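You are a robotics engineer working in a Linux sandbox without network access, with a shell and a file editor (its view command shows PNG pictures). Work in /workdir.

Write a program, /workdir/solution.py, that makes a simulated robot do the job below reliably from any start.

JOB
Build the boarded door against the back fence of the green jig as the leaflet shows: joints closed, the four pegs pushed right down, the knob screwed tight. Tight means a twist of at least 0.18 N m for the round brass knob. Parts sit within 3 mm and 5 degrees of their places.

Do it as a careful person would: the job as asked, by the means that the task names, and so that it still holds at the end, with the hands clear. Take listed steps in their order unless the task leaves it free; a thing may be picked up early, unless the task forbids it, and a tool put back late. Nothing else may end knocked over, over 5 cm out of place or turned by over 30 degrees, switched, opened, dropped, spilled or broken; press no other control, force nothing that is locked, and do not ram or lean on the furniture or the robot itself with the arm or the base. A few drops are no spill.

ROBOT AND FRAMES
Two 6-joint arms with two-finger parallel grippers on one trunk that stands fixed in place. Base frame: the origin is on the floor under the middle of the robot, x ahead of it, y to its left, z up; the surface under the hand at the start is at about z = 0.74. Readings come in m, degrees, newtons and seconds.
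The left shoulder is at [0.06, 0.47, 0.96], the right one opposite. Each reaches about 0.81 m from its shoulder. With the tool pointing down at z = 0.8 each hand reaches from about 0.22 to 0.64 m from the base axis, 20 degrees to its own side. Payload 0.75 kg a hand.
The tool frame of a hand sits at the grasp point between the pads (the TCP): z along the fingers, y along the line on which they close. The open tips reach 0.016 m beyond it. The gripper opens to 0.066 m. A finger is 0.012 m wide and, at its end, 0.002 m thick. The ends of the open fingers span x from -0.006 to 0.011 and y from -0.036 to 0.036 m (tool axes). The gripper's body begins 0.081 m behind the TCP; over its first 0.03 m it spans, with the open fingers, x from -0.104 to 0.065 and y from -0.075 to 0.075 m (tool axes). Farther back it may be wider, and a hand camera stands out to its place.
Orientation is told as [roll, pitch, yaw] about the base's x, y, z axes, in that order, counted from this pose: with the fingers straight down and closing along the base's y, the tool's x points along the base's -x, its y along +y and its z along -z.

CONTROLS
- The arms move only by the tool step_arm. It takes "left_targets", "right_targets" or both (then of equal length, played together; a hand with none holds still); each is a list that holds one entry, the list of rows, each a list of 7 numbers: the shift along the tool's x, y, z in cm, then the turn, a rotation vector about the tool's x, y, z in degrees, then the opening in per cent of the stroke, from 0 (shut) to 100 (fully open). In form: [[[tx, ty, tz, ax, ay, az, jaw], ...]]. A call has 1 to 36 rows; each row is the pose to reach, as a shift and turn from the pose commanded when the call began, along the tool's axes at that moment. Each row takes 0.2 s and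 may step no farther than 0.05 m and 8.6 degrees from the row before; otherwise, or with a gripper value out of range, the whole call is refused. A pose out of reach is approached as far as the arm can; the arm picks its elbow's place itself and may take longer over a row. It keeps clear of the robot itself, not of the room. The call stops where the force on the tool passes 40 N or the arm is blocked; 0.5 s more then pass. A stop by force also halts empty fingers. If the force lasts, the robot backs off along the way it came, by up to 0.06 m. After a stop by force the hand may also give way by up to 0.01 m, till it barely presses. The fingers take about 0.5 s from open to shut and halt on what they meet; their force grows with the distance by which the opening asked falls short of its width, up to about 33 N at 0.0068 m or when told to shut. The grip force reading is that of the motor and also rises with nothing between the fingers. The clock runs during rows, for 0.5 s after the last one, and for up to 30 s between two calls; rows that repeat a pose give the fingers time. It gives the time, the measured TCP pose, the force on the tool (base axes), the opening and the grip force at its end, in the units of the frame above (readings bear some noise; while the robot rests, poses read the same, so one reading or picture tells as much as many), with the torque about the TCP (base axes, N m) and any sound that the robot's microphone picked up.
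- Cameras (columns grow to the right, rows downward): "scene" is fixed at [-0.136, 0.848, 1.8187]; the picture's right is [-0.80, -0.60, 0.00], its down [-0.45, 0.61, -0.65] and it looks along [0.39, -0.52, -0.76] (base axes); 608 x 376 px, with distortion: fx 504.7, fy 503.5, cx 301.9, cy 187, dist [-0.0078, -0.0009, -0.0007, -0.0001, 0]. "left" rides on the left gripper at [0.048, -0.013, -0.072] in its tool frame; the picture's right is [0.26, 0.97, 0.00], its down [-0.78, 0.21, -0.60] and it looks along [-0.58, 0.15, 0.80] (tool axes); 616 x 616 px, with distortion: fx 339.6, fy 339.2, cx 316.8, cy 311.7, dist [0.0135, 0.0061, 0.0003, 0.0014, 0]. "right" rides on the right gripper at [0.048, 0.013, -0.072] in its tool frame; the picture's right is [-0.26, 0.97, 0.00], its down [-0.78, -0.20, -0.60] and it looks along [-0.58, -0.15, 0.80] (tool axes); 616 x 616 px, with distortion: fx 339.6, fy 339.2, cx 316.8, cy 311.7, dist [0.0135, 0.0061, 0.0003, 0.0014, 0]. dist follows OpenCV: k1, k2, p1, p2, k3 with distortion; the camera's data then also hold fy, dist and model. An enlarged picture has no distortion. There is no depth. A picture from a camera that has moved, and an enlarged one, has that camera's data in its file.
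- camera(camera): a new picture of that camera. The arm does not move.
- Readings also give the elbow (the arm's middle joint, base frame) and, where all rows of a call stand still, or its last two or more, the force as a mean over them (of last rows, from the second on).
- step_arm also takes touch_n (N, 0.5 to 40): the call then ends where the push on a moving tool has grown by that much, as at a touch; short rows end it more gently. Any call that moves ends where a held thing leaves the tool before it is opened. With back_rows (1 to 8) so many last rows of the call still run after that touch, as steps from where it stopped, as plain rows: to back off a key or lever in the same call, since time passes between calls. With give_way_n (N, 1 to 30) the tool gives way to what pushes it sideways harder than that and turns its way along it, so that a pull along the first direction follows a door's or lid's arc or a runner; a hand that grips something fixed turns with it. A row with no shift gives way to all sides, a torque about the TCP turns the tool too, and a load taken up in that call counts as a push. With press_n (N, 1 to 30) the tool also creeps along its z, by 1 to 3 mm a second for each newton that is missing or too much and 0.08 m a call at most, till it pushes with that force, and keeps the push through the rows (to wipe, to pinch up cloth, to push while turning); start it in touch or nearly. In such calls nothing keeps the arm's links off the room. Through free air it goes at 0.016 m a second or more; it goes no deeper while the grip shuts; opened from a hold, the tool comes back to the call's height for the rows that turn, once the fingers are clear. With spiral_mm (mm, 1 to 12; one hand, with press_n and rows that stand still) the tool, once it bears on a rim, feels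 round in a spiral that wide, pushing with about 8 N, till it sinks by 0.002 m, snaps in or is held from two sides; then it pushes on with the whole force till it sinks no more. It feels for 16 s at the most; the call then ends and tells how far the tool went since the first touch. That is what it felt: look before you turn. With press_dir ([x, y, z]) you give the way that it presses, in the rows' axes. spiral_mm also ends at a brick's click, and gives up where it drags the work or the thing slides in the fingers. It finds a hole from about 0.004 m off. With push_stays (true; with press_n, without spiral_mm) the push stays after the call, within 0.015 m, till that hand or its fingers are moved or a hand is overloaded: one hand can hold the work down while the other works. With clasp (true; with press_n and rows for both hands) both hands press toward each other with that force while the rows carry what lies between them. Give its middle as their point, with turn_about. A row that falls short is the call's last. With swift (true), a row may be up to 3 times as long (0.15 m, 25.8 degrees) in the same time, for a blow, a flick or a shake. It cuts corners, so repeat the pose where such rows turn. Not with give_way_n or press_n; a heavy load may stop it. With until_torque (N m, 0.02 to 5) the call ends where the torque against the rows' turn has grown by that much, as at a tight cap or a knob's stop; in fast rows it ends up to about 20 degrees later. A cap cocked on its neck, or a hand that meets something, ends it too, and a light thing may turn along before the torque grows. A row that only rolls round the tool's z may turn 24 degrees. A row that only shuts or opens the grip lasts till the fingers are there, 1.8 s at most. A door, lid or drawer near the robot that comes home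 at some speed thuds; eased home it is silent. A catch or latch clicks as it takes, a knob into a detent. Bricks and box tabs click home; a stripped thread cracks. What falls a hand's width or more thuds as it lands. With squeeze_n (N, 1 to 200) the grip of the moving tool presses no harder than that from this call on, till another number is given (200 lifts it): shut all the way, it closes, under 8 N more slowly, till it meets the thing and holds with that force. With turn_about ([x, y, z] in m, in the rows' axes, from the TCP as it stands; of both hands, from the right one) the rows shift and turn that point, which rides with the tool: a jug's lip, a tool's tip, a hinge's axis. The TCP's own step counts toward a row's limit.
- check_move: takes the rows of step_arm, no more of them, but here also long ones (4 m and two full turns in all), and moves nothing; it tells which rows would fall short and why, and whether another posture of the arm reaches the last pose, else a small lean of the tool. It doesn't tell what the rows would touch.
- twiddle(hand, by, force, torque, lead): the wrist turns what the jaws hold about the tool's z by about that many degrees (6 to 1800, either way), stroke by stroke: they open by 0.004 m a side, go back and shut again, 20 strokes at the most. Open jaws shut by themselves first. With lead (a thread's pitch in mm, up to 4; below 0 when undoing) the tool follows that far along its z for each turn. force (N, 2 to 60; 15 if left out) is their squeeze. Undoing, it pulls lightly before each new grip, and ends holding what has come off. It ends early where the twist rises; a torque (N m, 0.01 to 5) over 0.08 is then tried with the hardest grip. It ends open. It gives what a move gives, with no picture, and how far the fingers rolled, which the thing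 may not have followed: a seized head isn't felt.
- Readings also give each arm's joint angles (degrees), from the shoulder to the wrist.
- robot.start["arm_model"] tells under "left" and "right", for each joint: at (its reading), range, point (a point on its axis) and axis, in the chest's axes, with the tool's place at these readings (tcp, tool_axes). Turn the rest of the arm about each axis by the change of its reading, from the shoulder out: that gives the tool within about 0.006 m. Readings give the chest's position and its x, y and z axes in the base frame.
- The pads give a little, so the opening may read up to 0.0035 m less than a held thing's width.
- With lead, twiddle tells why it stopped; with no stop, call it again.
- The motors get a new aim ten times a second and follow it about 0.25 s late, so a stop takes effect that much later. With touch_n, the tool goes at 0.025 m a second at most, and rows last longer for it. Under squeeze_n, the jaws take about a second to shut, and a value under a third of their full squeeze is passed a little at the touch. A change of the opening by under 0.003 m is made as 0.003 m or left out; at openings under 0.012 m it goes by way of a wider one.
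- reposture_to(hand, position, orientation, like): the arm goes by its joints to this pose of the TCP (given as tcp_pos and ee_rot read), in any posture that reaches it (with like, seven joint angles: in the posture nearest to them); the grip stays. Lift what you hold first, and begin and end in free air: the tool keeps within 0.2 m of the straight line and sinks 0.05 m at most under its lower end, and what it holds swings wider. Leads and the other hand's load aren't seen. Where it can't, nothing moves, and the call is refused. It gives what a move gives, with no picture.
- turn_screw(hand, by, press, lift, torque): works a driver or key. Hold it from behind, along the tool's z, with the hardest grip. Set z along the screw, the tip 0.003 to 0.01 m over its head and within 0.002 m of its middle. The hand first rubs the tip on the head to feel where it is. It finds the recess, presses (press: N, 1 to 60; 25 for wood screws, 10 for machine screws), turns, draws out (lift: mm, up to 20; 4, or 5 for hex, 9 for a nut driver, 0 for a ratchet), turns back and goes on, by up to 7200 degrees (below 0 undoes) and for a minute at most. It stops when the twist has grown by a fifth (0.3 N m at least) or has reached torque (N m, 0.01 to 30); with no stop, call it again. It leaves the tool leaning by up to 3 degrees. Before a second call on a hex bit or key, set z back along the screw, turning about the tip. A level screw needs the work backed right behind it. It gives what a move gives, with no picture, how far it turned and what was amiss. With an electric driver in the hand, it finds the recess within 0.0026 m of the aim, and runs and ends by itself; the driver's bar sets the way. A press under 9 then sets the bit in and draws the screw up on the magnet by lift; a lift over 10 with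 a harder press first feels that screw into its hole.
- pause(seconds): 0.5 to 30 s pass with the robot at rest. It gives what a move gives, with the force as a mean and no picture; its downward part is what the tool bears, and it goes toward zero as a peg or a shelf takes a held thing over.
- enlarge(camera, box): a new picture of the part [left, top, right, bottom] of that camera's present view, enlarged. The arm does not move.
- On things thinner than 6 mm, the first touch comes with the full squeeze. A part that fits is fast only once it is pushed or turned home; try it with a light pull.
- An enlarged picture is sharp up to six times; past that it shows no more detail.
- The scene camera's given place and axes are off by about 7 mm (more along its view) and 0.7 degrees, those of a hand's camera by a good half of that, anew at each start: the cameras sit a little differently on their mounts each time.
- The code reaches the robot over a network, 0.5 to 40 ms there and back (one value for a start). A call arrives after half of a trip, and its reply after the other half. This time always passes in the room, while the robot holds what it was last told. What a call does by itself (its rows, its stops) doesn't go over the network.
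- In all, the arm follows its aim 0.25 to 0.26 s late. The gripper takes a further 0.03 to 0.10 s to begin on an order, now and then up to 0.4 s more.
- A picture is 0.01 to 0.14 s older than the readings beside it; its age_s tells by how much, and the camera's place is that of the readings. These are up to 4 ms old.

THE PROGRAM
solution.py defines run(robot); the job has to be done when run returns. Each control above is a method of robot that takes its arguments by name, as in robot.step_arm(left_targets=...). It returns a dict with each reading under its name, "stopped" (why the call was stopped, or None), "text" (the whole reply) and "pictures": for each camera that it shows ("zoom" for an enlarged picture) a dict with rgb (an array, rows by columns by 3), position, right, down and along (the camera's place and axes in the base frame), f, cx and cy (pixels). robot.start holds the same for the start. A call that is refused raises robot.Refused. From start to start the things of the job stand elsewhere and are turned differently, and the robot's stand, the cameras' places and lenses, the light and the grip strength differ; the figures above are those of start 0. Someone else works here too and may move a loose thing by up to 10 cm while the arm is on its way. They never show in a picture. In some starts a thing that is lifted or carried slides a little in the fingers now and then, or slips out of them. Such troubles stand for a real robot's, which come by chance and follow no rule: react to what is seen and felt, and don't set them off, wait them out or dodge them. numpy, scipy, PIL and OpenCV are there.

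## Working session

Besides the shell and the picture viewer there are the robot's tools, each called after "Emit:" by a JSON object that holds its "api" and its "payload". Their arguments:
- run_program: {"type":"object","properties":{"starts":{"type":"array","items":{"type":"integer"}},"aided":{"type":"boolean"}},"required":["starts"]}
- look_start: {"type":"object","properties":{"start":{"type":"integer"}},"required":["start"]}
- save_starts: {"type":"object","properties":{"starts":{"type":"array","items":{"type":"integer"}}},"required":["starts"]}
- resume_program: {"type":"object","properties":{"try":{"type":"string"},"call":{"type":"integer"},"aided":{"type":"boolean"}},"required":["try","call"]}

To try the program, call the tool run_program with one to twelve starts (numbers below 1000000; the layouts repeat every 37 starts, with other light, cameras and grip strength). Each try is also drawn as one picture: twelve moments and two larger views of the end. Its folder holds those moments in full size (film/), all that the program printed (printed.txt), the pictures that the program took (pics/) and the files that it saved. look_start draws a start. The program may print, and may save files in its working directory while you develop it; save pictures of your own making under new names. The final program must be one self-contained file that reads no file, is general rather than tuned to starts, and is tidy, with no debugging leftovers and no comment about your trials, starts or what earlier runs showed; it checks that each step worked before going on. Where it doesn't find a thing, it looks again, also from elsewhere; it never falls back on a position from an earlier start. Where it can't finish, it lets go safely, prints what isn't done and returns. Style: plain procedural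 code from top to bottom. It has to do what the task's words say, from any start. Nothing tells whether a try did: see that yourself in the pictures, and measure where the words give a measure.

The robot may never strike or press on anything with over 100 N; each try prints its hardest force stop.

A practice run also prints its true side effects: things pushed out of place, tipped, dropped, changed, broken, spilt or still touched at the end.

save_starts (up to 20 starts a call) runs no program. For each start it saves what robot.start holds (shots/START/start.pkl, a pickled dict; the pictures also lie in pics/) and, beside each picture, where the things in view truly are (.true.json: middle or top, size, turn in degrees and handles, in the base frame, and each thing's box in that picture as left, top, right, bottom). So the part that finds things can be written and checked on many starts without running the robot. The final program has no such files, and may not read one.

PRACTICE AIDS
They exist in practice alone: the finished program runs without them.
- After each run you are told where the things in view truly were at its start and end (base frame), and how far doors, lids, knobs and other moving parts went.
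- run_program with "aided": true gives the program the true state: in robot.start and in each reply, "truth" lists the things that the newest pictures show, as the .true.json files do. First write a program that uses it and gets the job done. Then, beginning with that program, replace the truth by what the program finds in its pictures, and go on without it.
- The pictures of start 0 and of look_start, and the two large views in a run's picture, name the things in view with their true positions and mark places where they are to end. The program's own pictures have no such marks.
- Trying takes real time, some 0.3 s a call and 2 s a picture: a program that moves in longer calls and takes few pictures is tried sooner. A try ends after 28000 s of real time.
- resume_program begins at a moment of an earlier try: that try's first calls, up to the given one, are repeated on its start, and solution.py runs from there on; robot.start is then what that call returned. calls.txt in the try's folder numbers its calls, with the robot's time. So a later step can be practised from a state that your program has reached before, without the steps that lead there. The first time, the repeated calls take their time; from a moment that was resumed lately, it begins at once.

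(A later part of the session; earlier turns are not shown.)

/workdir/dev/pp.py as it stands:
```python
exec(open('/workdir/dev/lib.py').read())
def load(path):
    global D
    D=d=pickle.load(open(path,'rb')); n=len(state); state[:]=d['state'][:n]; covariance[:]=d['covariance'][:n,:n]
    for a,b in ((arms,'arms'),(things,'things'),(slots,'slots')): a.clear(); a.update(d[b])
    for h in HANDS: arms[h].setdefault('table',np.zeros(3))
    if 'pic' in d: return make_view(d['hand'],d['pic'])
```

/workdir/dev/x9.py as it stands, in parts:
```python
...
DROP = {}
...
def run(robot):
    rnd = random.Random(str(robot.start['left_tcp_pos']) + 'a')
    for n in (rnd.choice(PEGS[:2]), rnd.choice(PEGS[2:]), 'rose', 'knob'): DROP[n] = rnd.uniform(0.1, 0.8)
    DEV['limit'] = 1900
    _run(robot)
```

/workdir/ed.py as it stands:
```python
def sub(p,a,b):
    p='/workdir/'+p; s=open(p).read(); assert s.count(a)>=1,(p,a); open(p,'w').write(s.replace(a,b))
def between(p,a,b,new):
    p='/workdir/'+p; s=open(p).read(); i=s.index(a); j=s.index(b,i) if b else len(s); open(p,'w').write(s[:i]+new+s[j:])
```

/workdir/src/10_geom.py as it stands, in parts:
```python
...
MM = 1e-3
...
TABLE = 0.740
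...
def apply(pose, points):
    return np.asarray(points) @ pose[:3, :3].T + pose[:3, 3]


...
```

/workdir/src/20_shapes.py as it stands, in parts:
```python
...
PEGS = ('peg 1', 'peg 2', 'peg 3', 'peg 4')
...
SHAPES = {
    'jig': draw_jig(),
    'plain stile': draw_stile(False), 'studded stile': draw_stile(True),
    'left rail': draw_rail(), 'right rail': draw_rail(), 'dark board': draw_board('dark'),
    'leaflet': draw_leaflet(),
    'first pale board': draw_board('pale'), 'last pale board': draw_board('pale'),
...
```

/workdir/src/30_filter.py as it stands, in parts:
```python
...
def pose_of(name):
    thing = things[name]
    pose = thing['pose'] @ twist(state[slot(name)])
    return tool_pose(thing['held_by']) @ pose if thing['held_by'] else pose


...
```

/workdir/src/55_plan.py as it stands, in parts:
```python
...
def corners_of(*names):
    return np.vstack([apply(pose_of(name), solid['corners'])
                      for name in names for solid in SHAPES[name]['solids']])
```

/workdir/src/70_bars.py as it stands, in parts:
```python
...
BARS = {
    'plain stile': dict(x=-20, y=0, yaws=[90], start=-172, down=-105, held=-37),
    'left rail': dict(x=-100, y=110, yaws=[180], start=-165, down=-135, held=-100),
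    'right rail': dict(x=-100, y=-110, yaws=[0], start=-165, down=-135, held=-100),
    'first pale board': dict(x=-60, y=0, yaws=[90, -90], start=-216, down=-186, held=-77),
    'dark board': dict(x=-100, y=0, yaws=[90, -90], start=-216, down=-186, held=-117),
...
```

```bash
cd /workdir; python3 - <<'E'
from ed import *
sub('dev/x9.py', "+ 'a')", "+ 'b')")
sub('dev/x9.py', "for n in (rnd.choice(PEGS[:2]), rnd.choice(PEGS[2:]), 'rose', 'knob'): DROP[n] = rnd.uniform(0.1, 0.8)", "for n in (rnd.choice(PEGS[:2]), rnd.choice(PEGS[2:]), 'knob'): DROP[n] = rnd.uniform(0.1, 0.7)")
sub('dev/x9.py', "1900", "1500")
E
./mk x9
```

```text
(no output)
```

Emit:
{"api": "run_program", "payload": {"starts": [12,13,14,19,3,6,9], "aided": true}}

```text
start 12: the program ran to its end; ended at 978 s after 358 calls; force stops 0; side effects: none; picture: runs/034_start12/film.png
truly, at the start (base frame, m): plain stile middle [0.455, 0.178, 0.75], turned 3.0 degrees; studded stile middle [0.466, -0.239, 0.758], turned 177.0 degrees; door rail middle [0.431, 0.268, 0.75], turned -94.0 degrees; door rail middle [0.477, -0.36, 0.75], turned 85.0 degrees; pale door board middle [0.421, 0.333, 0.748], turned 1.0 degrees; dark door board middle [0.368, 0.412, 0.748], turned 6.0 degrees; pale door board middle [0.431, -0.477, 0.748], turned 35.0 degrees; walnut peg middle [0.693, 0.301, 0.758], turned -179.0 degrees; walnut peg middle [0.629, 0.318, 0.764], turned -92.0 degrees; walnut peg middle [0.661, 0.156, 0.758], turned -24.0 degrees; brass knob rose middle [0.686, -0.248, 0.768], turned -105.0 degrees; round brass knob middle [0.671, -0.306, 0.781], turned -105.0 degrees
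truly, at the end (base frame, m): plain stile middle [0.455, 0.178, 0.75], turned 3.0 degrees; studded stile middle [0.466, -0.239, 0.758], turned 177.0 degrees; door rail middle [0.431, 0.268, 0.75], turned -94.0 degrees; door rail middle [0.477, -0.36, 0.75], turned 85.0 degrees; pale door board middle [0.421, 0.333, 0.748], turned 1.0 degrees; dark door board middle [0.368, 0.412, 0.748], turned 6.0 degrees; pale door board middle [0.431, -0.477, 0.748], turned 35.0 degrees; walnut peg middle [0.693, 0.301, 0.758], turned -179.0 degrees; walnut peg middle [0.629, 0.318, 0.764], turned -92.0 degrees; walnut peg middle [0.661, 0.156, 0.758], turned -24.0 degrees; brass knob rose middle [0.686, -0.248, 0.768], turned -105.0 degrees; round brass knob middle [0.671, -0.306, 0.781], turned -105.0 degrees; short lattice strip middle [0.465, -0.714, 0.758], turned 0.0 degrees; short lattice strip middle [0.465, -0.748, 0.758], turned 0.0 degrees; strip rack middle [0.465, -0.765, 0.747], turned -90.0 degrees; long lattice strip middle [0.465, -0.782, 0.758], turned 0.0 degrees
Stopped, because the peg 4 cannot be found.  Not fitted: plain stile, left rail, right rail, first pale board, dark board, last pale board, studded stile, peg 1, peg 2, peg 3, peg 4, rose, knob.

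start 13: the program ran to its end; ended at 1686 s after 938 calls; force stops 0; side effects: none; picture: runs/034_start13/film.png
truly, at the start (base frame, m): plain stile middle [0.57, 0.187, 0.75], turned 5.0 degrees; studded stile middle [0.423, -0.211, 0.758], turned 178.0 degrees; door rail middle [0.336, 0.262, 0.75], turned -88.0 degrees; door rail middle [0.372, -0.277, 0.75], turned 88.0 degrees; pale door board middle [0.4, 0.333, 0.748], turned 0.0 degrees; dark door board middle [0.349, 0.422, 0.748], turned -163.0 degrees; pale door board middle [0.392, -0.435, 0.748], turned 137.0 degrees; walnut peg middle [0.483, 0.271, 0.758], turned -129.0 degrees; walnut peg middle [0.603, 0.326, 0.764], turned -65.0 degrees; walnut peg middle [0.618, 0.296, 0.764], turned -65.0 degrees; walnut peg middle [0.632, 0.265, 0.764], turned -65.0 degrees; brass knob rose middle [0.522, -0.376, 0.768], turned -85.0 degrees; round brass knob middle [0.527, -0.436, 0.781], turned -85.0 degrees; knob block middle [0.524, -0.406, 0.755], turned -85.0 degrees; leaflet middle [0.722, -0.089, 0.873], turned -94.0 degrees; peg block middle [0.611, 0.311, 0.749], turned -65.0 degrees
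truly, at the end (base frame, m): plain stile middle [0.525, -0.026, 0.762], turned -90.0 degrees; studded stile middle [0.365, -0.026, 0.769], turned -90.0 degrees; door rail middle [0.445, 0.084, 0.762], turned -90.0 degrees; door rail middle [0.445, -0.136, 0.762], turned 90.0 degrees; pale door board middle [0.484, -0.026, 0.76], turned 90.0 degrees; dark door board middle [0.445, -0.026, 0.76], turned -90.0 degrees; pale door board middle [0.405, -0.025, 0.76], turned 90.0 degrees; walnut peg middle [0.37, -0.136, 0.77], turned -79.0 degrees; brass knob rose middle [0.365, -0.026, 0.774], turned 37.0 degrees; round brass knob middle [0.365, -0.026, 0.792], turned 25.0 degrees; knob block middle [0.523, -0.406, 0.755], turned -85.0 degrees; short lattice strip middle [0.415, -0.714, 0.758], turned 0.0 degrees; short lattice strip middle [0.415, -0.748, 0.758], turned 0.0 degrees; strip rack middle [0.415, -0.765, 0.747], turned -90.0 degrees; long lattice strip middle [0.415, -0.782, 0.758], turned 0.0 degrees; peg block middle [0.611, 0.312, 0.749], turned -63.0 degrees
   ps2 ss2 lr3 rr2 db4 l3 fpb3 lpb2 pb3 kb2 k2 r2 p13 p23 p33 p42 pics 38 cpu 89 MB 329
DROP peg 1 [-48.9 234.    3.2] 467
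The peg 1 takes another try: dropped.
  done peg 1 519
  done peg 2 567
  done peg 3 599
DROP peg 4 [ 30.8 242.2   6.7] 613
The peg 4 takes another try: dropped.
  done peg 4 691
  done rose 713
DROP knob [ -59.9 -298.5   18.5] 726
The knob takes another try: dropped.
  done knob 910
The door is built.

start 14: the program ran to its end; ended at 2012 s after 1091 calls; force stops 1, the hardest at 40 N; side effects: none; picture: runs/034_start14/film.png
truly, at the start (base frame, m): plain stile middle [0.438, 0.179, 0.75], turned -11.0 degrees; studded stile middle [0.48, -0.218, 0.758], turned 178.0 degrees; door rail middle [0.436, 0.269, 0.75], turned -90.0 degrees; door rail middle [0.387, -0.305, 0.75], turned 82.0 degrees; pale door board middle [0.419, 0.344, 0.748], turned 3.0 degrees; dark door board middle [0.428, 0.433, 0.748], turned 2.0 degrees; pale door board middle [0.362, -0.457, 0.748], turned 136.0 degrees; walnut peg middle [0.695, 0.362, 0.758], turned -128.0 degrees; walnut peg middle [0.633, 0.228, 0.758], turned -75.0 degrees; brass knob rose middle [0.704, -0.319, 0.768], turned -108.0 degrees; round brass knob middle [0.685, -0.376, 0.781], turned -108.0 degrees
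truly, at the end (base frame, m): plain stile middle [0.575, -0.026, 0.762], turned -90.0 degrees; studded stile middle [0.415, -0.026, 0.769], turned -90.0 degrees; door rail middle [0.495, 0.084, 0.762], turned -90.0 degrees; door rail middle [0.495, -0.136, 0.762], turned 90.0 degrees; pale door board middle [0.534, -0.026, 0.76], turned 90.0 degrees; dark door board middle [0.495, -0.026, 0.76], turned 90.0 degrees; pale door board middle [0.455, -0.026, 0.76], turned 90.0 degrees; walnut peg middle [0.42, -0.136, 0.77], turned -124.0 degrees; brass knob rose middle [0.416, -0.026, 0.774], turned -116.0 degrees; round brass knob middle [0.415, -0.026, 0.792], turned -98.0 degrees; short lattice strip middle [0.465, -0.714, 0.758], turned 0.0 degrees; short lattice strip middle [0.465, -0.748, 0.758], turned 0.0 degrees; strip rack middle [0.465, -0.765, 0.747], turned -90.0 degrees; peg block middle [0.632, 0.338, 0.749], turned -99.0 degrees; long lattice strip middle [0.465, -0.782, 0.758], turned 0.0 degrees
   ps5 ss7 lr5 rr8 db4 l6 fpb4 lpb8 pb4 kb8 k8 r8 p14 p25 p35 p44 pics 39 cpu 88 MB 330
The plain stile takes another try: the plain stile is not there.
The plain stile takes another try: the plain stile is not there.
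The plain stile takes another try: the plain stile is not there.
The plain stile takes another try: the left arm stopped: stopped in row 8 (left hand): the force on the tool passed its limit at 40 N (the readings are from after the stop); the commanded pose is now the measured one.
DROP peg 1 [ 94.8 372.   24.7] 585
The peg 1 takes another try: dropped.
  done peg 1 668
  done peg 2 720
DROP peg 3 [-52.2 239.9   2.1] 739
The peg 3 takes another try: dropped.
  done peg 3 788
  done peg 4 834
  done rose 864
DROP knob [ -40.4 -231.6    1.7] 877
The knob takes another try: dropped.
  done knob 1063
The door is built.

start 19: the program ran to its end; ended at 1671 s after 929 calls; force stops 0; side effects: none; picture: runs/034_start19/film.png
truly, at the start (base frame, m): plain stile middle [0.442, 0.171, 0.75], turned 8.0 degrees; studded stile middle [0.42, -0.234, 0.758], turned 176.0 degrees; door rail middle [0.36, 0.262, 0.75], turned -90.0 degrees; door rail middle [0.376, -0.307, 0.75], turned 90.0 degrees; pale door board middle [0.384, 0.334, 0.748], turned 1.0 degrees; dark door board middle [0.513, 0.437, 0.748], turned -179.0 degrees; pale door board middle [0.387, -0.447, 0.748], turned 111.0 degrees; walnut peg middle [0.621, 0.319, 0.758], turned 176.0 degrees; walnut peg middle [0.577, 0.335, 0.758], turned 123.0 degrees; walnut peg middle [0.693, 0.221, 0.758], turned -59.0 degrees; brass knob rose middle [0.54, -0.349, 0.768], turned -67.0 degrees; round brass knob middle [0.563, -0.404, 0.781], turned -67.0 degrees; knob block middle [0.551, -0.377, 0.755], turned -67.0 degrees; leaflet middle [0.711, -0.05, 0.873], turned -84.0 degrees
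truly, at the end (base frame, m): plain stile middle [0.525, -0.026, 0.762], turned -90.0 degrees; studded stile middle [0.365, -0.026, 0.769], turned -90.0 degrees; door rail middle [0.445, 0.084, 0.762], turned -90.0 degrees; door rail middle [0.445, -0.136, 0.762], turned 90.0 degrees; pale door board middle [0.484, -0.026, 0.76], turned 90.0 degrees; dark door board middle [0.445, -0.026, 0.76], turned -90.0 degrees; pale door board middle [0.405, -0.026, 0.76], turned 90.0 degrees; walnut peg middle [0.52, -0.135, 0.77], turned -34.0 degrees; walnut peg middle [0.37, -0.136, 0.77], turned 169.0 degrees; brass knob rose middle [0.365, -0.026, 0.774], turned -22.0 degrees; round brass knob middle [0.365, -0.026, 0.792], turned -6.0 degrees; knob block middle [0.549, -0.377, 0.755], turned -67.0 degrees; short lattice strip middle [0.415, -0.714, 0.758], turned 0.0 degrees; peg block middle [0.525, 0.296, 0.749], turned -93.0 degrees; short lattice strip middle [0.415, -0.748, 0.758], turned 0.0 degrees; strip rack middle [0.415, -0.765, 0.747], turned -90.0 degrees
   ps1 ss2 lr2 rr2 db1 l4 fpb2 lpb3 pb1 kb2 k2 r2 p10 p21 p31 p41 pics 41 cpu 93 MB 340
  done peg 1 505
DROP peg 2 [-39.9 218.   10. ] 522
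The peg 2 takes another try: dropped.
  done peg 2 591
DROP peg 3 [ -6.5 310.7  43.2] 607
The peg 3 takes another try: dropped.
  done peg 3 671
  done peg 4 695
  done rose 720
DROP knob [ -69.3 -200.2    9.5] 734
The knob takes another try: dropped.
  done knob 899
The door is built.

start 3: the program ran to its end; ended at 1924 s after 1044 calls; force stops 0; side effects: none; picture: runs/034_start3/film.png
truly, at the start (base frame, m): plain stile middle [0.383, 0.321, 0.75], turned -9.0 degrees; studded stile middle [0.468, -0.07, 0.758], turned -178.0 degrees; door rail middle [0.396, 0.4, 0.75], turned -88.0 degrees; door rail middle [0.35, -0.18, 0.75], turned 83.0 degrees; pale door board middle [0.358, 0.467, 0.748], turned -1.0 degrees; dark door board middle [0.341, 0.582, 0.748], turned -13.0 degrees; pale door board middle [0.331, -0.275, 0.748], turned -166.0 degrees; walnut peg middle [0.551, 0.506, 0.764], turned -75.0 degrees; walnut peg middle [0.56, 0.473, 0.764], turned -75.0 degrees; walnut peg middle [0.676, 0.294, 0.758], turned 1.0 degrees; walnut peg middle [0.612, 0.338, 0.758], turned -26.0 degrees; brass knob rose middle [0.559, -0.2, 0.768], turned -84.0 degrees; round brass knob middle [0.565, -0.26, 0.781], turned -84.0 degrees; knob block middle [0.562, -0.23, 0.755], turned -84.0 degrees
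truly, at the end (base frame, m): plain stile middle [0.525, 0.125, 0.762], turned -90.0 degrees; studded stile middle [0.365, 0.125, 0.769], turned -90.0 degrees; door rail middle [0.445, 0.235, 0.762], turned -90.0 degrees; door rail middle [0.445, 0.015, 0.762], turned 90.0 degrees; pale door board middle [0.485, 0.125, 0.76], turned -90.0 degrees; dark door board middle [0.445, 0.125, 0.76], turned -90.0 degrees; pale door board middle [0.405, 0.125, 0.76], turned 90.0 degrees; walnut peg middle [0.52, 0.235, 0.77], turned 168.0 degrees; walnut peg middle [0.37, 0.015, 0.77], turned -146.0 degrees; walnut peg middle [0.37, 0.236, 0.77], turned -124.0 degrees; walnut peg middle [0.52, 0.015, 0.77], turned -79.0 degrees; brass knob rose middle [0.365, 0.126, 0.774], turned -11.0 degrees; round brass knob middle [0.365, 0.125, 0.792], turned 113.0 degrees; short lattice strip middle [0.415, -0.564, 0.758], turned 0.0 degrees; short lattice strip middle [0.415, -0.598, 0.758], turned 0.0 degrees; strip rack middle [0.415, -0.615, 0.747], turned -90.0 degrees
   ps7 ss8 lr8 rr7 db9 l11 fpb8 lpb7 pb7 kb9 k9 r9 p110 p29 p310 p410 pics 67 cpu 113 MB 319
The studded stile takes another try: the right arm stopped: stopped in row 7 (right hand): the held thing left the tool; the commanded pose is now the measured one.
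DROP peg 1 [ -9.7 246.9  21.2] 571
The peg 1 takes another try: dropped.
  done peg 1 657
  done peg 2 679
DROP peg 3 [ 57.9 152.3  20.1] 699
The peg 3 takes another try: dropped.
  done peg 3 759
  done peg 4 781
  done rose 816
DROP knob [ -44.5 -299.4   19.3] 829
The knob takes another try: dropped.
  done knob 1015
The door is built.

start 6: the program ran to its end; ended at 2072 s after 1071 calls; force stops 0; side effects: none; picture: runs/034_start6/film.png
truly, at the start (base frame, m): plain stile middle [0.45, 0.137, 0.75], turned 0.0 degrees; studded stile middle [0.462, -0.283, 0.758], turned -176.0 degrees; door rail middle [0.371, 0.214, 0.75], turned -94.0 degrees; door rail middle [0.405, -0.356, 0.75], turned 96.0 degrees; pale door board middle [0.338, 0.298, 0.748], turned -6.0 degrees; dark door board middle [0.409, 0.396, 0.748], turned -18.0 degrees; pale door board middle [0.337, -0.514, 0.748], turned 92.0 degrees; walnut peg middle [0.558, 0.329, 0.764], turned -81.0 degrees; walnut peg middle [0.563, 0.295, 0.764], turned -81.0 degrees; walnut peg middle [0.569, 0.262, 0.764], turned -81.0 degrees; walnut peg middle [0.574, 0.228, 0.764], turned -81.0 degrees; brass knob rose middle [0.583, -0.406, 0.768], turned -96.0 degrees; round brass knob middle [0.577, -0.466, 0.781], turned -96.0 degrees; peg block middle [0.566, 0.279, 0.749], turned -81.0 degrees; knob block middle [0.58, -0.436, 0.755], turned -96.0 degrees; leaflet middle [0.738, -0.14, 0.873], turned -94.0 degrees
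truly, at the end (base frame, m): plain stile middle [0.525, -0.075, 0.762], turned -90.0 degrees; studded stile middle [0.365, -0.075, 0.769], turned -90.0 degrees; door rail middle [0.445, 0.035, 0.762], turned -90.0 degrees; door rail middle [0.445, -0.185, 0.762], turned 90.0 degrees; pale door board middle [0.484, -0.075, 0.76], turned 90.0 degrees; dark door board middle [0.445, -0.075, 0.76], turned 90.0 degrees; pale door board middle [0.405, -0.075, 0.76], turned 90.0 degrees; walnut peg middle [0.52, 0.035, 0.77], turned 123.0 degrees; walnut peg middle [0.37, -0.184, 0.77], turned -11.0 degrees; walnut peg middle [0.52, -0.185, 0.77], turned -147.0 degrees; brass knob rose middle [0.365, -0.075, 0.774], turned -57.0 degrees; round brass knob middle [0.365, -0.075, 0.792], turned -19.0 degrees; knob block middle [0.579, -0.436, 0.755], turned -95.0 degrees; short lattice strip middle [0.415, -0.764, 0.758], turned 0.0 degrees; peg block middle [0.567, 0.28, 0.749], turned -81.0 degrees; short lattice strip middle [0.415, -0.798, 0.758], turned 0.0 degrees
   ps4 ss2 lr3 rr3 db5 l6 fpb4 lpb3 pb4 kb4 k4 r4 p15 p24 p34 p45 pics 38 cpu 87 MB 331
The last pale board takes another try: the right arm stopped: stopped in row 5 (right hand): the held thing left the tool; the commanded pose is now the measured one.
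DROP peg 1 [ 12.5 382.9  41.4] 498
The peg 1 takes another try: dropped.
The peg 1 takes another try: the peg 1 cannot be found.
  done peg 1 693
  done peg 2 742
  done peg 3 765
DROP peg 4 [-136.6  184.4   11.7] 780
The peg 4 takes another try: dropped.
  done peg 4 836
  done rose 864
DROP knob [ -12.4 -309.2   14.9] 879
The knob takes another try: dropped.
  done knob 1038
The door is built.

start 9: the program crashed; ended at 3307 s after 1501 calls; force stops 1, the hardest at 40 N; side effects: bd rose is still touched; picture: runs/034_start9/film.png
truly, at the start (base frame, m): plain stile middle [0.422, 0.193, 0.75], turned -2.0 degrees; studded stile middle [0.488, -0.22, 0.758], turned -178.0 degrees; door rail middle [0.45, 0.26, 0.75], turned -90.0 degrees; door rail middle [0.438, -0.31, 0.75], turned 88.0 degrees; pale door board middle [0.419, 0.334, 0.748], turned -172.0 degrees; dark door board middle [0.43, 0.411, 0.748], turned 2.0 degrees; pale door board middle [0.442, -0.447, 0.748], turned 107.0 degrees; walnut peg middle [0.528, 0.14, 0.758], turned 113.0 degrees; brass knob rose middle [0.695, -0.268, 0.768], turned -108.0 degrees; round brass knob middle [0.677, -0.325, 0.781], turned -108.0 degrees; knob block middle [0.686, -0.296, 0.755], turned -108.0 degrees
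truly, at the end (base frame, m): plain stile middle [0.575, -0.025, 0.762], turned -90.0 degrees; studded stile middle [0.414, -0.025, 0.769], turned -90.0 degrees; door rail middle [0.495, 0.085, 0.762], turned -90.0 degrees; door rail middle [0.495, -0.135, 0.762], turned 90.0 degrees; pale door board middle [0.535, -0.025, 0.76], turned -90.0 degrees; dark door board middle [0.496, -0.025, 0.76], turned 90.0 degrees; pale door board middle [0.456, -0.024, 0.76], turned 90.0 degrees; walnut peg middle [0.42, -0.135, 0.77], turned -8.0 degrees; brass knob rose middle [0.416, -0.031, 0.792], turned -102.0 degrees; round brass knob middle [0.678, -0.326, 0.781], turned -110.0 degrees; leaflet middle [0.778, 0.026, 0.873], turned -89.0 degrees; knob block middle [0.688, -0.298, 0.755], turned -110.0 degrees; peg block middle [0.6, 0.339, 0.749], turned -79.0 degrees
ld thing left the tool; the commanded pose is now the measured one.
Traceback (most recent call last):
  File "solution.py", line 2485, in run
    _run(robot)
    ~~~~^^^^^^^
  File "solution.py", line 2331, in run
    persist(*to_do[0])
    ~~~~~~~^^^^^^^^^^^
  File "solution.py", line 2474, in persist
    try: _persist2(step, name)
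         ~~~~~~~~~^^^^^^^^^^^^
  File "solution.py", line 2459, in persist
    trace('=====', name); _persist(step, name); checkpoint(name)
                          ~~~~~~~~^^^^^^^^^^^^
  File "solution.py", line 2299, in persist
    return step(name)
  File "solution.py", line 2161, in fit_rose
    lower_in(hand, name, lambda: seat_of(name, 15), ['studded stile'], 3)
    ~~~~~~~~^^^^^^^^^^^^^^^^^^^^^^^^^^^^^^^^^^^^^^^^^^^^^^^^^^^^^^^^^^^^^
  File "solution.py", line 2058, in lower_in
    go(hand, carrying(hand, name, point + 3 * MM * UP), 0.9 * MM, 4 * MM)
    ~~^^^^^^^^^^^^^^^^^^^^^^^^^^^^^^^^^^^^^^^^^^^^^^^^^^^^^^^^^^^^^^^^^^^
  File "solution.py", line 900, in go
    glide(hand, goal, pace)
    ~~~~~^^^^^^^^^^^^^^^^^^
  File "solution.py", line 2411, in glide
    _glide(h, T, *a, **k)
    ~~~~~~^^^^^^^^^^^^^^^
  File "solution.py", line 880, in glide
    follow(hand, way_to(hand, goal, pace), force)
    ~~~~~~^^^^^^^^^^^^^^^^^^^^^^^^^^^^^^^^^^^^^^^
  File "solution.py", line 2471, in follow
    _follow(hand, path, *a, **k)
    ~~~~~~~^^^^^^^^^^^^^^^^^^^^^
  File "solution.py", line 875, in follow
    send(hand, aims)
    ~~~~^^^^^^^^^^^^
  File "solution.py", line 2434, in send
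    try: _send(h, aims)
         ~~~~~^^^^^^^^^
  File "solution.py", line 830, in send
    play(hand, [untwist(inverse(rows[first]) @ pose) for pose in rows[first + 1:first + 21]])
    ~~~~^^^^^^^^^^^^^^^^^^^^^^^^^^^^^^^^^^^^^^^^^^^^^^^^^^^^^^^^^^^^^^^^^^^^^^^^^^^^^^^^^^^^^
  File "solution.py", line 815, in play
    stopped = call('step_arm', squeeze_n=arm['squeeze'], **{hand + '_targets': [targets]})['stopped']
              ~~~~^^^^^^^^^^^^^^^^^^^^^^^^^^^^^^^^^^^^^^^^^^^^^^^^^^^^^^^^^^^^^^^^^^^^^^^^
  File "solution.py", line 2361, in call
    if DEV['calls'] > DEV.get('limit', 1400): raise RuntimeError('too many calls')
                                              ^^^^^^^^^^^^^^^^^^^^^^^^^^^^^^^^^^^^
RuntimeError: too many calls
```

```bash
cd /workdir/runs; grep -E " p[1-4]:|pb:" 034_start12/trace.txt | grep -v "j:" | cut -c1-110 | head -50; python3 - <<'E'
import pickle,glob
S={}
for p in sorted(glob.glob('034_start12/look*.pkl')):
    for t in pickle.load(open(p,'rb'))['seen'] or []:
        if 'peg' in t['name']: S.setdefault((t['name'],tuple(t['centre']),t['yaw'],t['tilt']),[]).append(int(p[-8:-4]))
for k,v in S.items(): print(k,v[:14],len(v))
E
```

```text
c64 t171   v64 fpb:0.80 /3
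c64 t171   v64 fpb:0.74 /5
c67 t179   v67 lpb:0.65 /1
c67 t179   v67 lpb:0.82 /7
c69 t185   v69 lpb:0.37 /12
c71 t189   v71 lpb:0.40 /1
c71 t189   v71 lpb:0.52 /39
c73 t195   v73 lpb:0.36 /13
c73 t195   v73 lpb:0.53 /16
c75 t198   v75 lpb:0.31 /0
c75 t198   v75 lpb:0.62 /49
c79 t212   v79 lpb:0.41 /5
c79 t212   v79 lpb:0.29 /68
c108 t289   v108 lpb:0.85 /1
c110 t294   v110 pb:0.73 /5
c110 t294   v110 pb:0.90 /2
c114 t306   v114 pb:0.96 /4
c135 t366   v135 ps:0.90 l:0.93 pb:0.87 /7
c135 t366   v135 p1:0.99 /2
c137 t370   v137 ps:0.81 l:0.68 pb:0.95 /28
c137 t370   v137 p1:0.74 /28
c137 t370   v137 p1:0.99 /4
c139 t379   v139 p2:0.98 /1
c141 t383   v141 p2:0.88 /3
c143 t390   v143 l:0.90 pb:0.79 p1:0.98 /11
c143 t390   v143 p3:0.46 /7
c145 t394   v145 ps:0.95 rr:0.68 lpb:0.90 pb:0.83 /5
c145 t394   v145 p3:0.45 /8
c147 t399   v147 p3:0.67 /0
c150 t408   v150 pb:0.96 p1:0.99 /5
c150 t408   v150 p3:0.61 /0
c152 t412   v152 ps:0.81 rr:0.84 l:0.75 lpb:0.86 pb:0.93 p1:0.98 p2:0.72 /9
c152 t412   v152 p3:0.58 /0
c155 t420   v155 p3:0.44 /7
c157 t424   v157 p3:0.55 /0
c159 t430   v159 l:0.81 lpb:0.63 pb:0.62 p1:0.98 p2:0.98 /8
c159 t430   v159 p3:0.63 /0
c163 t441   v163 ps:0.94 rr:0.53 db:0.91 lpb:0.91 /4
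c163 t441   v163 ps:0.95 db:0.91 lpb:0.91 /2
c165 t446   v165 db:0.84 lpb:0.90 /6
c167 t450   v167 ps:0.90 db:0.97 lpb:0.97 /1
c188 t503   v188 p3:0.66 /0
c191 t510   v191 p3:0.50 /7
c195 t522   v195 l:0.97 pb:0.84 p1:0.93 p2:0.94 /6
c195 t522   v195 p3:0.54 /1
c197 t526   v197 l:0.37 pb:0.94 p1:0.98 p2:0.98 /12
c197 t526   v197 pb:0.93 p1:0.98 p2:0.98 /6
c197 t526   v197 p3:0.74 /0
c199 t531   v199 ps:0.98 l:0.62 pb:0.84 p1:0.98 /3
c199 t531   v199 p3:0.44 /10
('walnut peg', (0.693, 0.301, 0.758), -179.0, 0) [4, 6, 9, 13, 15, 19, 23, 28, 30, 34, 37, 39, 41, 44] 122
('walnut peg', (0.629, 0.318, 0.764), -92.0, 0) [4, 6, 9, 13, 15, 19, 23, 28, 30, 34, 37, 39, 41, 44] 122
('walnut peg', (0.628, 0.284, 0.764), -92.0, 0) [4, 9, 13, 15, 19, 23, 28, 30, 34, 37, 39, 41, 44, 48] 94
('walnut peg', (0.661, 0.156, 0.758), -24.0, 0) [4, 6, 9, 13, 15, 19, 23, 28, 30, 34, 37, 39, 41, 44] 122
('peg block', (0.629, 0.301, 0.749), -92.0, 0) [4, 6, 13, 15, 19, 23, 34, 37, 44, 48, 50, 52, 55, 57] 104
```

```bash
cd /workdir/runs; cut -c1-140 034_start9/printed.txt | head -24; awk '/===== plain stile/{f=1} f' 034_start14/trace.txt | grep -v "err " | cut -c1-140 | head -50
```

```text
   ps6 ss6 lr6 rr6 db6 l2 fpb6 lpb4 pb6 kb6 k5 r5 p15 p26 p395!! p45 pics 166 cpu 264 MB 369
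The plain stile takes another try: the left arm stopped: stopped in row 14 (left hand): the force on the tool passed its limit at 40 N (the 
DROP peg 1 [-40.4 129.5  34.8] 852
The peg 1 takes another try: dropped.
  done peg 1 938
  done peg 2 985
The peg 3 takes another try: the peg 3 is not there.
The peg 3 takes another try: the peg 3 cannot be found.
The peg 3 takes another try: the peg 3 cannot be found.
FAILED peg 3 the peg 3 could not be fitted
  done peg 3 1289
DROP peg 4 [-13.5 336.   22.1] 1303
The peg 4 takes another try: dropped.
  done peg 4 1387
The rose takes another try: the right arm stopped: stopped in row 6 (right hand): the held thing left the tool; the commanded pose is now th
Traceback (most recent call last):
  File "solution.py", line 2485, in run
    _run(robot)
    ~~~~^^^^^^^
  File "solution.py", line 2331, in run
c111 t326 ===== plain stile
c111 t326 # grip plain stile 2.7
c113 t334 glide left [408.8 180.5 805.3] miss [ 0.2 -1.1  0.8] 0.3 F [-0.2 -0.7  2.7] o 66.0
c115 t335   v115 j:0.75 lr:0.72 /17
c115 t335   v115 ps:0.50 /3
c115 t335   v115 ps:0.50 /2
c115 t335   v115 ps:0.50 /2
c117 t340 glide left [406.4 179.5 841.8] miss [ 0.7 -2.8  1.9] 0.6 F [ 0.  -0.8 -4.2] o 58.1
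c122 t352 glide right [ 298.  -462.6 1039.2] miss [-0.7  0.2 -0.5] 0.3 F [-0.2 -1.1 -3. ] o 66.0
c127 t359   v127 j:0.97 /4
c127 t359   v127 ps:0.88 /0
c127 t359 # grip plain stile 2.8
c130 t371 glide left [408.8 180.4 805.3] miss [ 1.4 -0.6  0.4] 0.4 F [0.4 0.2 2.7] o 66.0
c132 t372   v132 j:0.75 lr:0.74 /9
c132 t372   v132 ps:0.54 /5
c132 t372   v132 ps:0.54 /3
c132 t372   v132 ps:0.53 /3
c134 t378 glide left [408.7 180.  842.8] miss [ 0.5 -1.6  1. ] 0.4 F [-0.8  0.2 -4.2] o 58.1
c139 t390 glide right [ 291.  -465.1 1038.4] miss [-1.3 -0.3  0.2] 0.1 F [-1.3 -0.7 -3.4] o 66.0
c144 t398   v144 j:0.99 /1
c144 t398   v144 ps:0.92 /0
c144 t398 # grip plain stile 2.8
c148 t411 glide left [408.7 180.1 805.2] miss [ 0.6  0.4 -0.1] 0.4 F [ 0.7 -0.3  2.3] o 66.0
c150 t412   v150 j:0.81 lr:0.72 /8
c150 t412   v150 ps:0.58 /7
c150 t412   v150 ps:0.57 /4
c150 t412   v150 ps:0.56 /4
c152 t418 glide left [408.1 179.9 842.1] miss [ 1.5 -1.2  1.2] 0.2 F [-0.4 -0.2 -3.2] o 58.1
c157 t429 glide right [ 290.7 -465.6 1038.4] miss [-0.9 -0.3  1.2] 0.1 F [ 0.5  0.9 -2.4] o 66.0
c163 t442   v163 j:0.84 /1
c163 t442   v163 ps:0.99 /0
c163 t442 # grip plain stile 2.8
c165 t448 glide left [408.6 179.8 805.2] miss [ 0.1 -0.7  1.9] 0.2 F [0.4 0.4 1.8] o 66.0
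c167 t449   v167 j:0.79 lr:0.70 /6
c167 t449   v167 ps:0.67 /7
c167 t449   v167 ps:0.64 /5
c167 t449   v167 ps:0.65 /5
c168 t452 glide left [409.7 178.5 779.8] miss [ 1.3 -1.7  2.5] 0.5 F [-1.4  2.4  3. ] o 58.1
c169 t453 glide left [409.7 178.5 779.8] miss [-0.   1.4 -0.4] 0.5 F [1.1 0.1 1.5] o 58.1
c170 t454 glide left [409.7 178.5 779.8] miss [ 1.9 -1.2  1.8] 0.3 F [-1.7  2.2  0.2] o 58.1
c171 t455 glide left [409.7 178.5 779.8] miss [ 0.2 -2.1  0.6] 0.4 F [ 1.  -2.  -0.3] o 58.1
c172 t456 glide left [409.7 178.5 779.8] miss [0.5 0.3 0.3] 0.2 F [ 0.8 -1.   0.7] o 58.1
c173 t458 glide left [409.7 178.5 759.8] miss [ 0.7 -0.5  0.6] 0.7 F [-1.9  1.9  2.9] o 58.1
c176 t462 glide left [410.9 177.2 824.9] miss [-1.3  0.1 -2.3] 0.6 F [ 0.   0.5 -6.2] o 39.3
c180 t478 glide left [418.3  -5.6 808.4] miss [ 1.3 -0.8  0.1] 0.2 F [-4.8  4.9  0.6] o 39.3
c181 t478   v181 j:0.84 /2
c181 t478   v181 ps:0.87 /2
c182 t480 glide left [420.9  -6.8 826.9] miss [-0.3  0.8 -2.2] 0.6 F [ 0.4 -0.9 -5.1] o 39.3
c184 t483 glide left [418.7  -6.  785.8] miss [ 0.  -0.6  0.9] 0.2 F [-6.3  4.8  0. ] o 39.3
c185 t483   v185 j:0.70 /1
```

```bash
cd /workdir; cat sh.py; python3 sh.py 034_start12 143 147 150 152 157 159; cp /tmp/s.png /tmp/s1.png; python3 sh.py 034_start14 115 150 167
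```

```text
import sys,cv2,numpy as np,glob
d=glob.glob('/workdir/runs/%s_*'%sys.argv[1])[0] if '_' not in sys.argv[1] else '/workdir/runs/'+sys.argv[1]
ims=[]
for a in sys.argv[2:]:
    if a[0]=='r':
        import pickle; im=pickle.load(open('%s/look%04d.pkl'%(d,int(a[1:])),'rb'))['pic']['rgb'][::-1,::-1,::-1]; im=cv2.resize(im,(801,801),interpolation=cv2.INTER_CUBIC)
    else: im=cv2.imread('%s/o%04d.jpg'%(d,int(a)))
    cv2.putText(im,a,(5,25),0,.8,(0,255,255),2); ims.append(im)
n=len(ims); cols=n if n<=3 else (2 if n==4 else 3 if n<=6 else 4); s=min(801,1600//cols)
ims=[cv2.resize(i,(s,s),interpolation=cv2.INTER_AREA) for i in ims]; ims+=[np.zeros_like(ims[0])]*(-n%cols)
cv2.imwrite('/tmp/s.png',np.vstack([np.hstack(ims[i:i+cols]) for i in range(0,len(ims),cols)]))
```

View /tmp/s1.png

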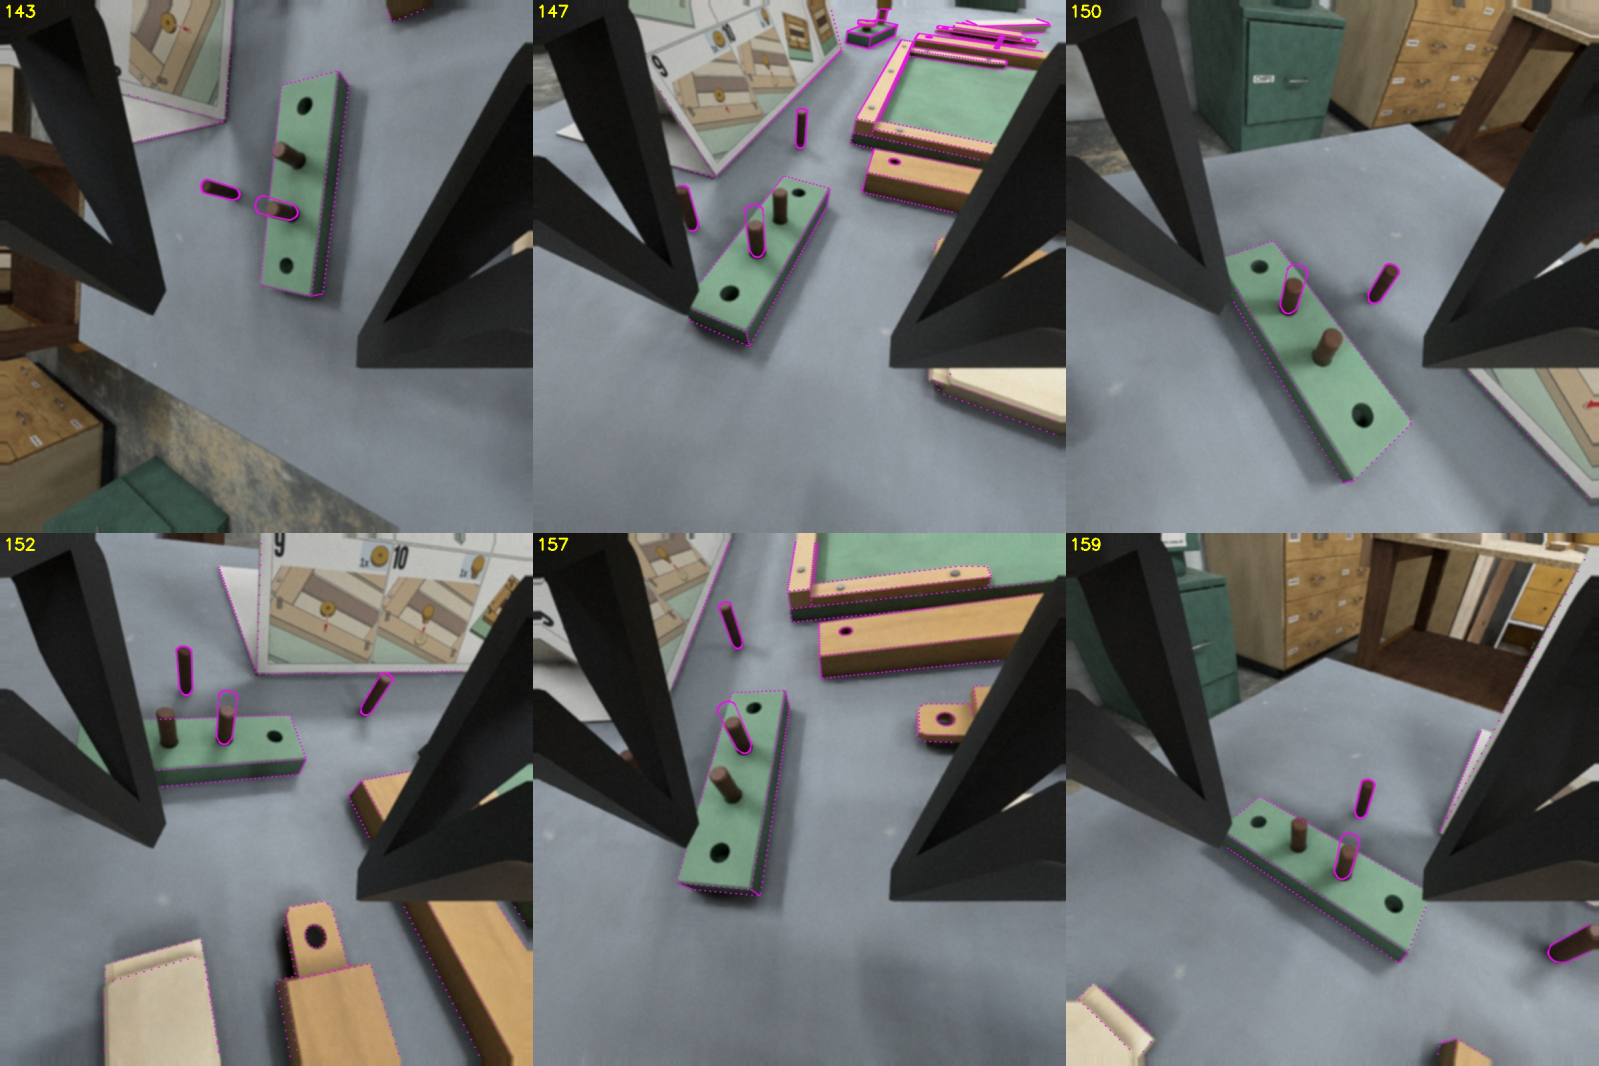

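View /tmp/s.png

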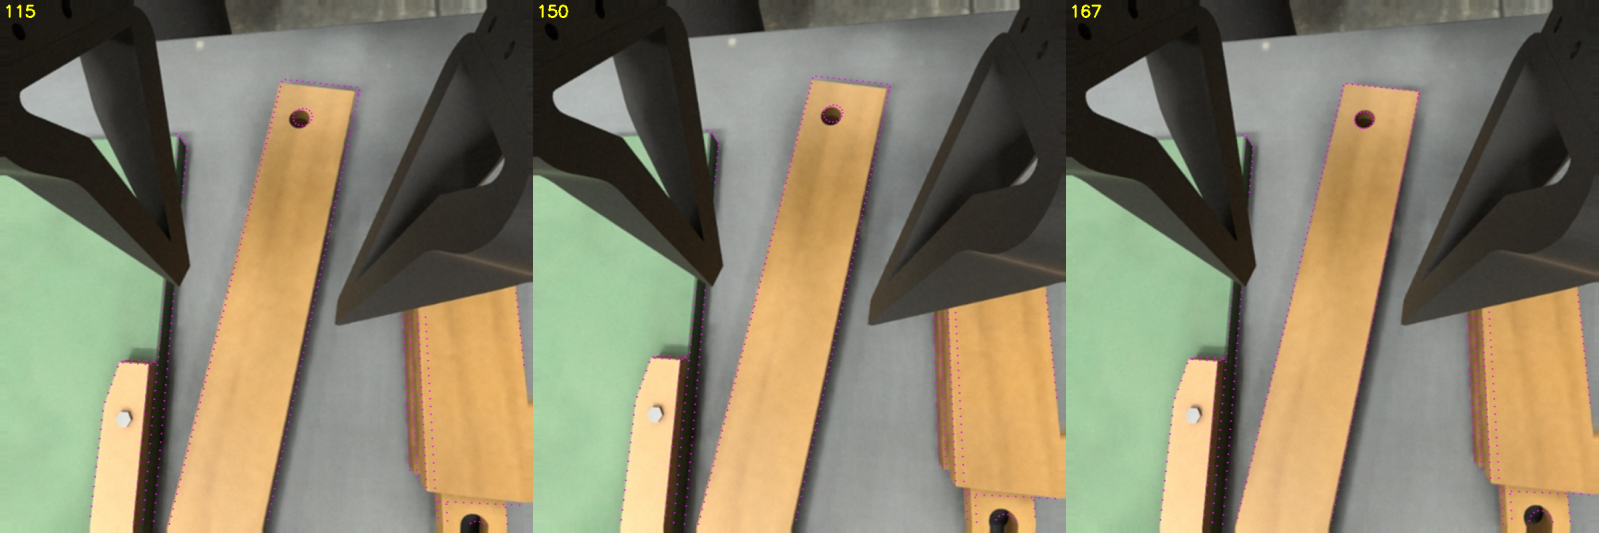

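```bash
cd /workdir; export OMP_NUM_THREADS=1; cat > dev/g2.py <<'E'
exec(open('/workdir/dev/pp.py').read())
for p in sorted(glob.glob('/workdir/runs/03[034]_*/cp_survey.pkl'))+['/workdir/runs/034_start12/look0159.pkl']:
    D=pickle.load(open(p,'rb')); D.pop('pic',None); pickle.dump(D,open('/tmp/l.pkl','wb')); load('/tmp/l.pkl')
    out=[]
    for n in things:
        if n in BARS or 'block' in n:
            z=corners_of(n)[:,2]; T=pose_of(n); b=(apply(T,SHAPES[n]['solids'][0]['corners']*[1,1,0])[:,2]-TABLE)/MM
            if abs(b).max()>.6: out.append('%s %.1f..%.1f'%(n,b.min(),b.max()))
    print(p.split('/')[3],out)
E
python3 dev/g2.py; cd runs; grep -B9 -A1 "force on the tool" 034_start14/trace.txt | cut -c1-150;  grep -B6 -A1 "force on the tool" 034_start9/trace.txt | cut -c1-150
```

```text
030_start10 ['left rail -3.4..1.2', 'dark board -0.6..0.8', 'first pale board -3.5..0.5']
030_start11 []
030_start15 ['left rail -0.6..0.8', 'last pale board -2.9..4.7']
030_start16 ['first pale board -2.5..2.7']
030_start17 []
030_start18 ['studded stile -0.5..0.8', 'first pale board -0.7..0.2']
030_start8 ['peg block -1.4..-1.0']
033_start0 ['last pale board -1.0..3.1', 'peg block -1.9..-0.7']
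033_start16 ['plain stile -3.9..2.2', 'left rail 0.7..1.2']
033_start3 ['plain stile -2.0..1.0', 'left rail -0.6..0.8', 'first pale board -0.4..0.6']
033_start4 ['first pale board -6.5..-0.1', 'last pale board -7.7..-0.7']
033_start5 ['knob block -0.9..-0.6']
033_start6 []
033_start9 ['right rail -1.2..0.8', 'peg block -1.8..-1.1']
034_start13 ['first pale board -3.3..1.1']
034_start14 ['left rail -5.8..0.5', 'first pale board -0.7..0.0']
034_start19 ['last pale board -1.8..4.5']
034_start3 ['studded stile -2.3..1.5', 'knob block -2.0..-1.9']
034_start6 ['last pale board 1.0..1.9']
034_start9 ['right rail 0.9..1.2', 'last pale board -5.7..1.8', 'peg block -1.5..-1.3']
034_start12 ['right rail -1.4..1.0', 'peg block -1.6..-1.3', 'knob block -2.0..-1.1']
c181 t478   v181 j:0.84 /2
c181 t478   v181 ps:0.87 /2
c182 t480 glide left [420.9  -6.8 826.9] miss [-0.3  0.8 -2.2] 0.6 F [ 0.4 -0.9 -5.1] o 39.3
c184 t483 glide left [418.7  -6.  785.8] miss [ 0.  -0.6  0.9] 0.2 F [-6.3  4.8  0. ] o 39.3
c185 t483   v185 j:0.70 /1
c185 t483   v185 ps:0.86 /0
c186 t484 glide left [418.7  -6.  777.7] miss [ 0.3  0.8 -1.8] 0.4 F [-0.1 -0.4  1.2] o 39.3
c187 t486 glide left [418.7  -6.  777.7] miss [-0.3 -0.4  1. ] 0.3 F [-2.7  3.3 -1.1] o 39.3
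c188 t489 glide left [485.7  -6.1 776.8] miss [-17.8  -1.4  -2.4] 3.8 F [-23.5  22.8  11.4] o 40.3
c189 t491 STOP stopped in row 8 (left hand): the force on the tool passed its limit at 40 N (the readings are from after the stop); the commanded pose
c192 t496 glide left [467.9  -8.1 814.8] miss [ 2.6 -2.7 16.1] 1.7 F [ 1.  -0.8 -2.7] o 47.9
c472 t1265   v472 ps:0.85 /0
c472 t1265   v472 ps:0.86 /1
c472 t1265   v472 ps:0.79 /0
c473 t1267 glide left [417.8  -0.1 774.6] miss [ 1.5 -0.1  0.5] 0.3 F [ 0.9 -0.9  0.3] o 39.4
c474 t1268 glide left [417.8  -0.1 774.6] miss [-0.8  0.7 -1.7] 0.2 F [ 6.7 -6.8 -6.1] o 39.4
c475 t1269 glide left [417.8  -0.1 774.6] miss [-0.6  0.8 -1.2] 0.4 F [ 0.5 -0.1 -4.6] o 39.4
c476 t1273 STOP stopped in row 14 (left hand): the force on the tool passed its limit at 40 N (the readings are from after the stop); the commanded po
c479 t1278 glide left [467.6  -0.7 809.5] miss [ 3.9 -4.7 18.2] 2.3 F [ 1.9 -2.2 -4. ] o 47.7
```

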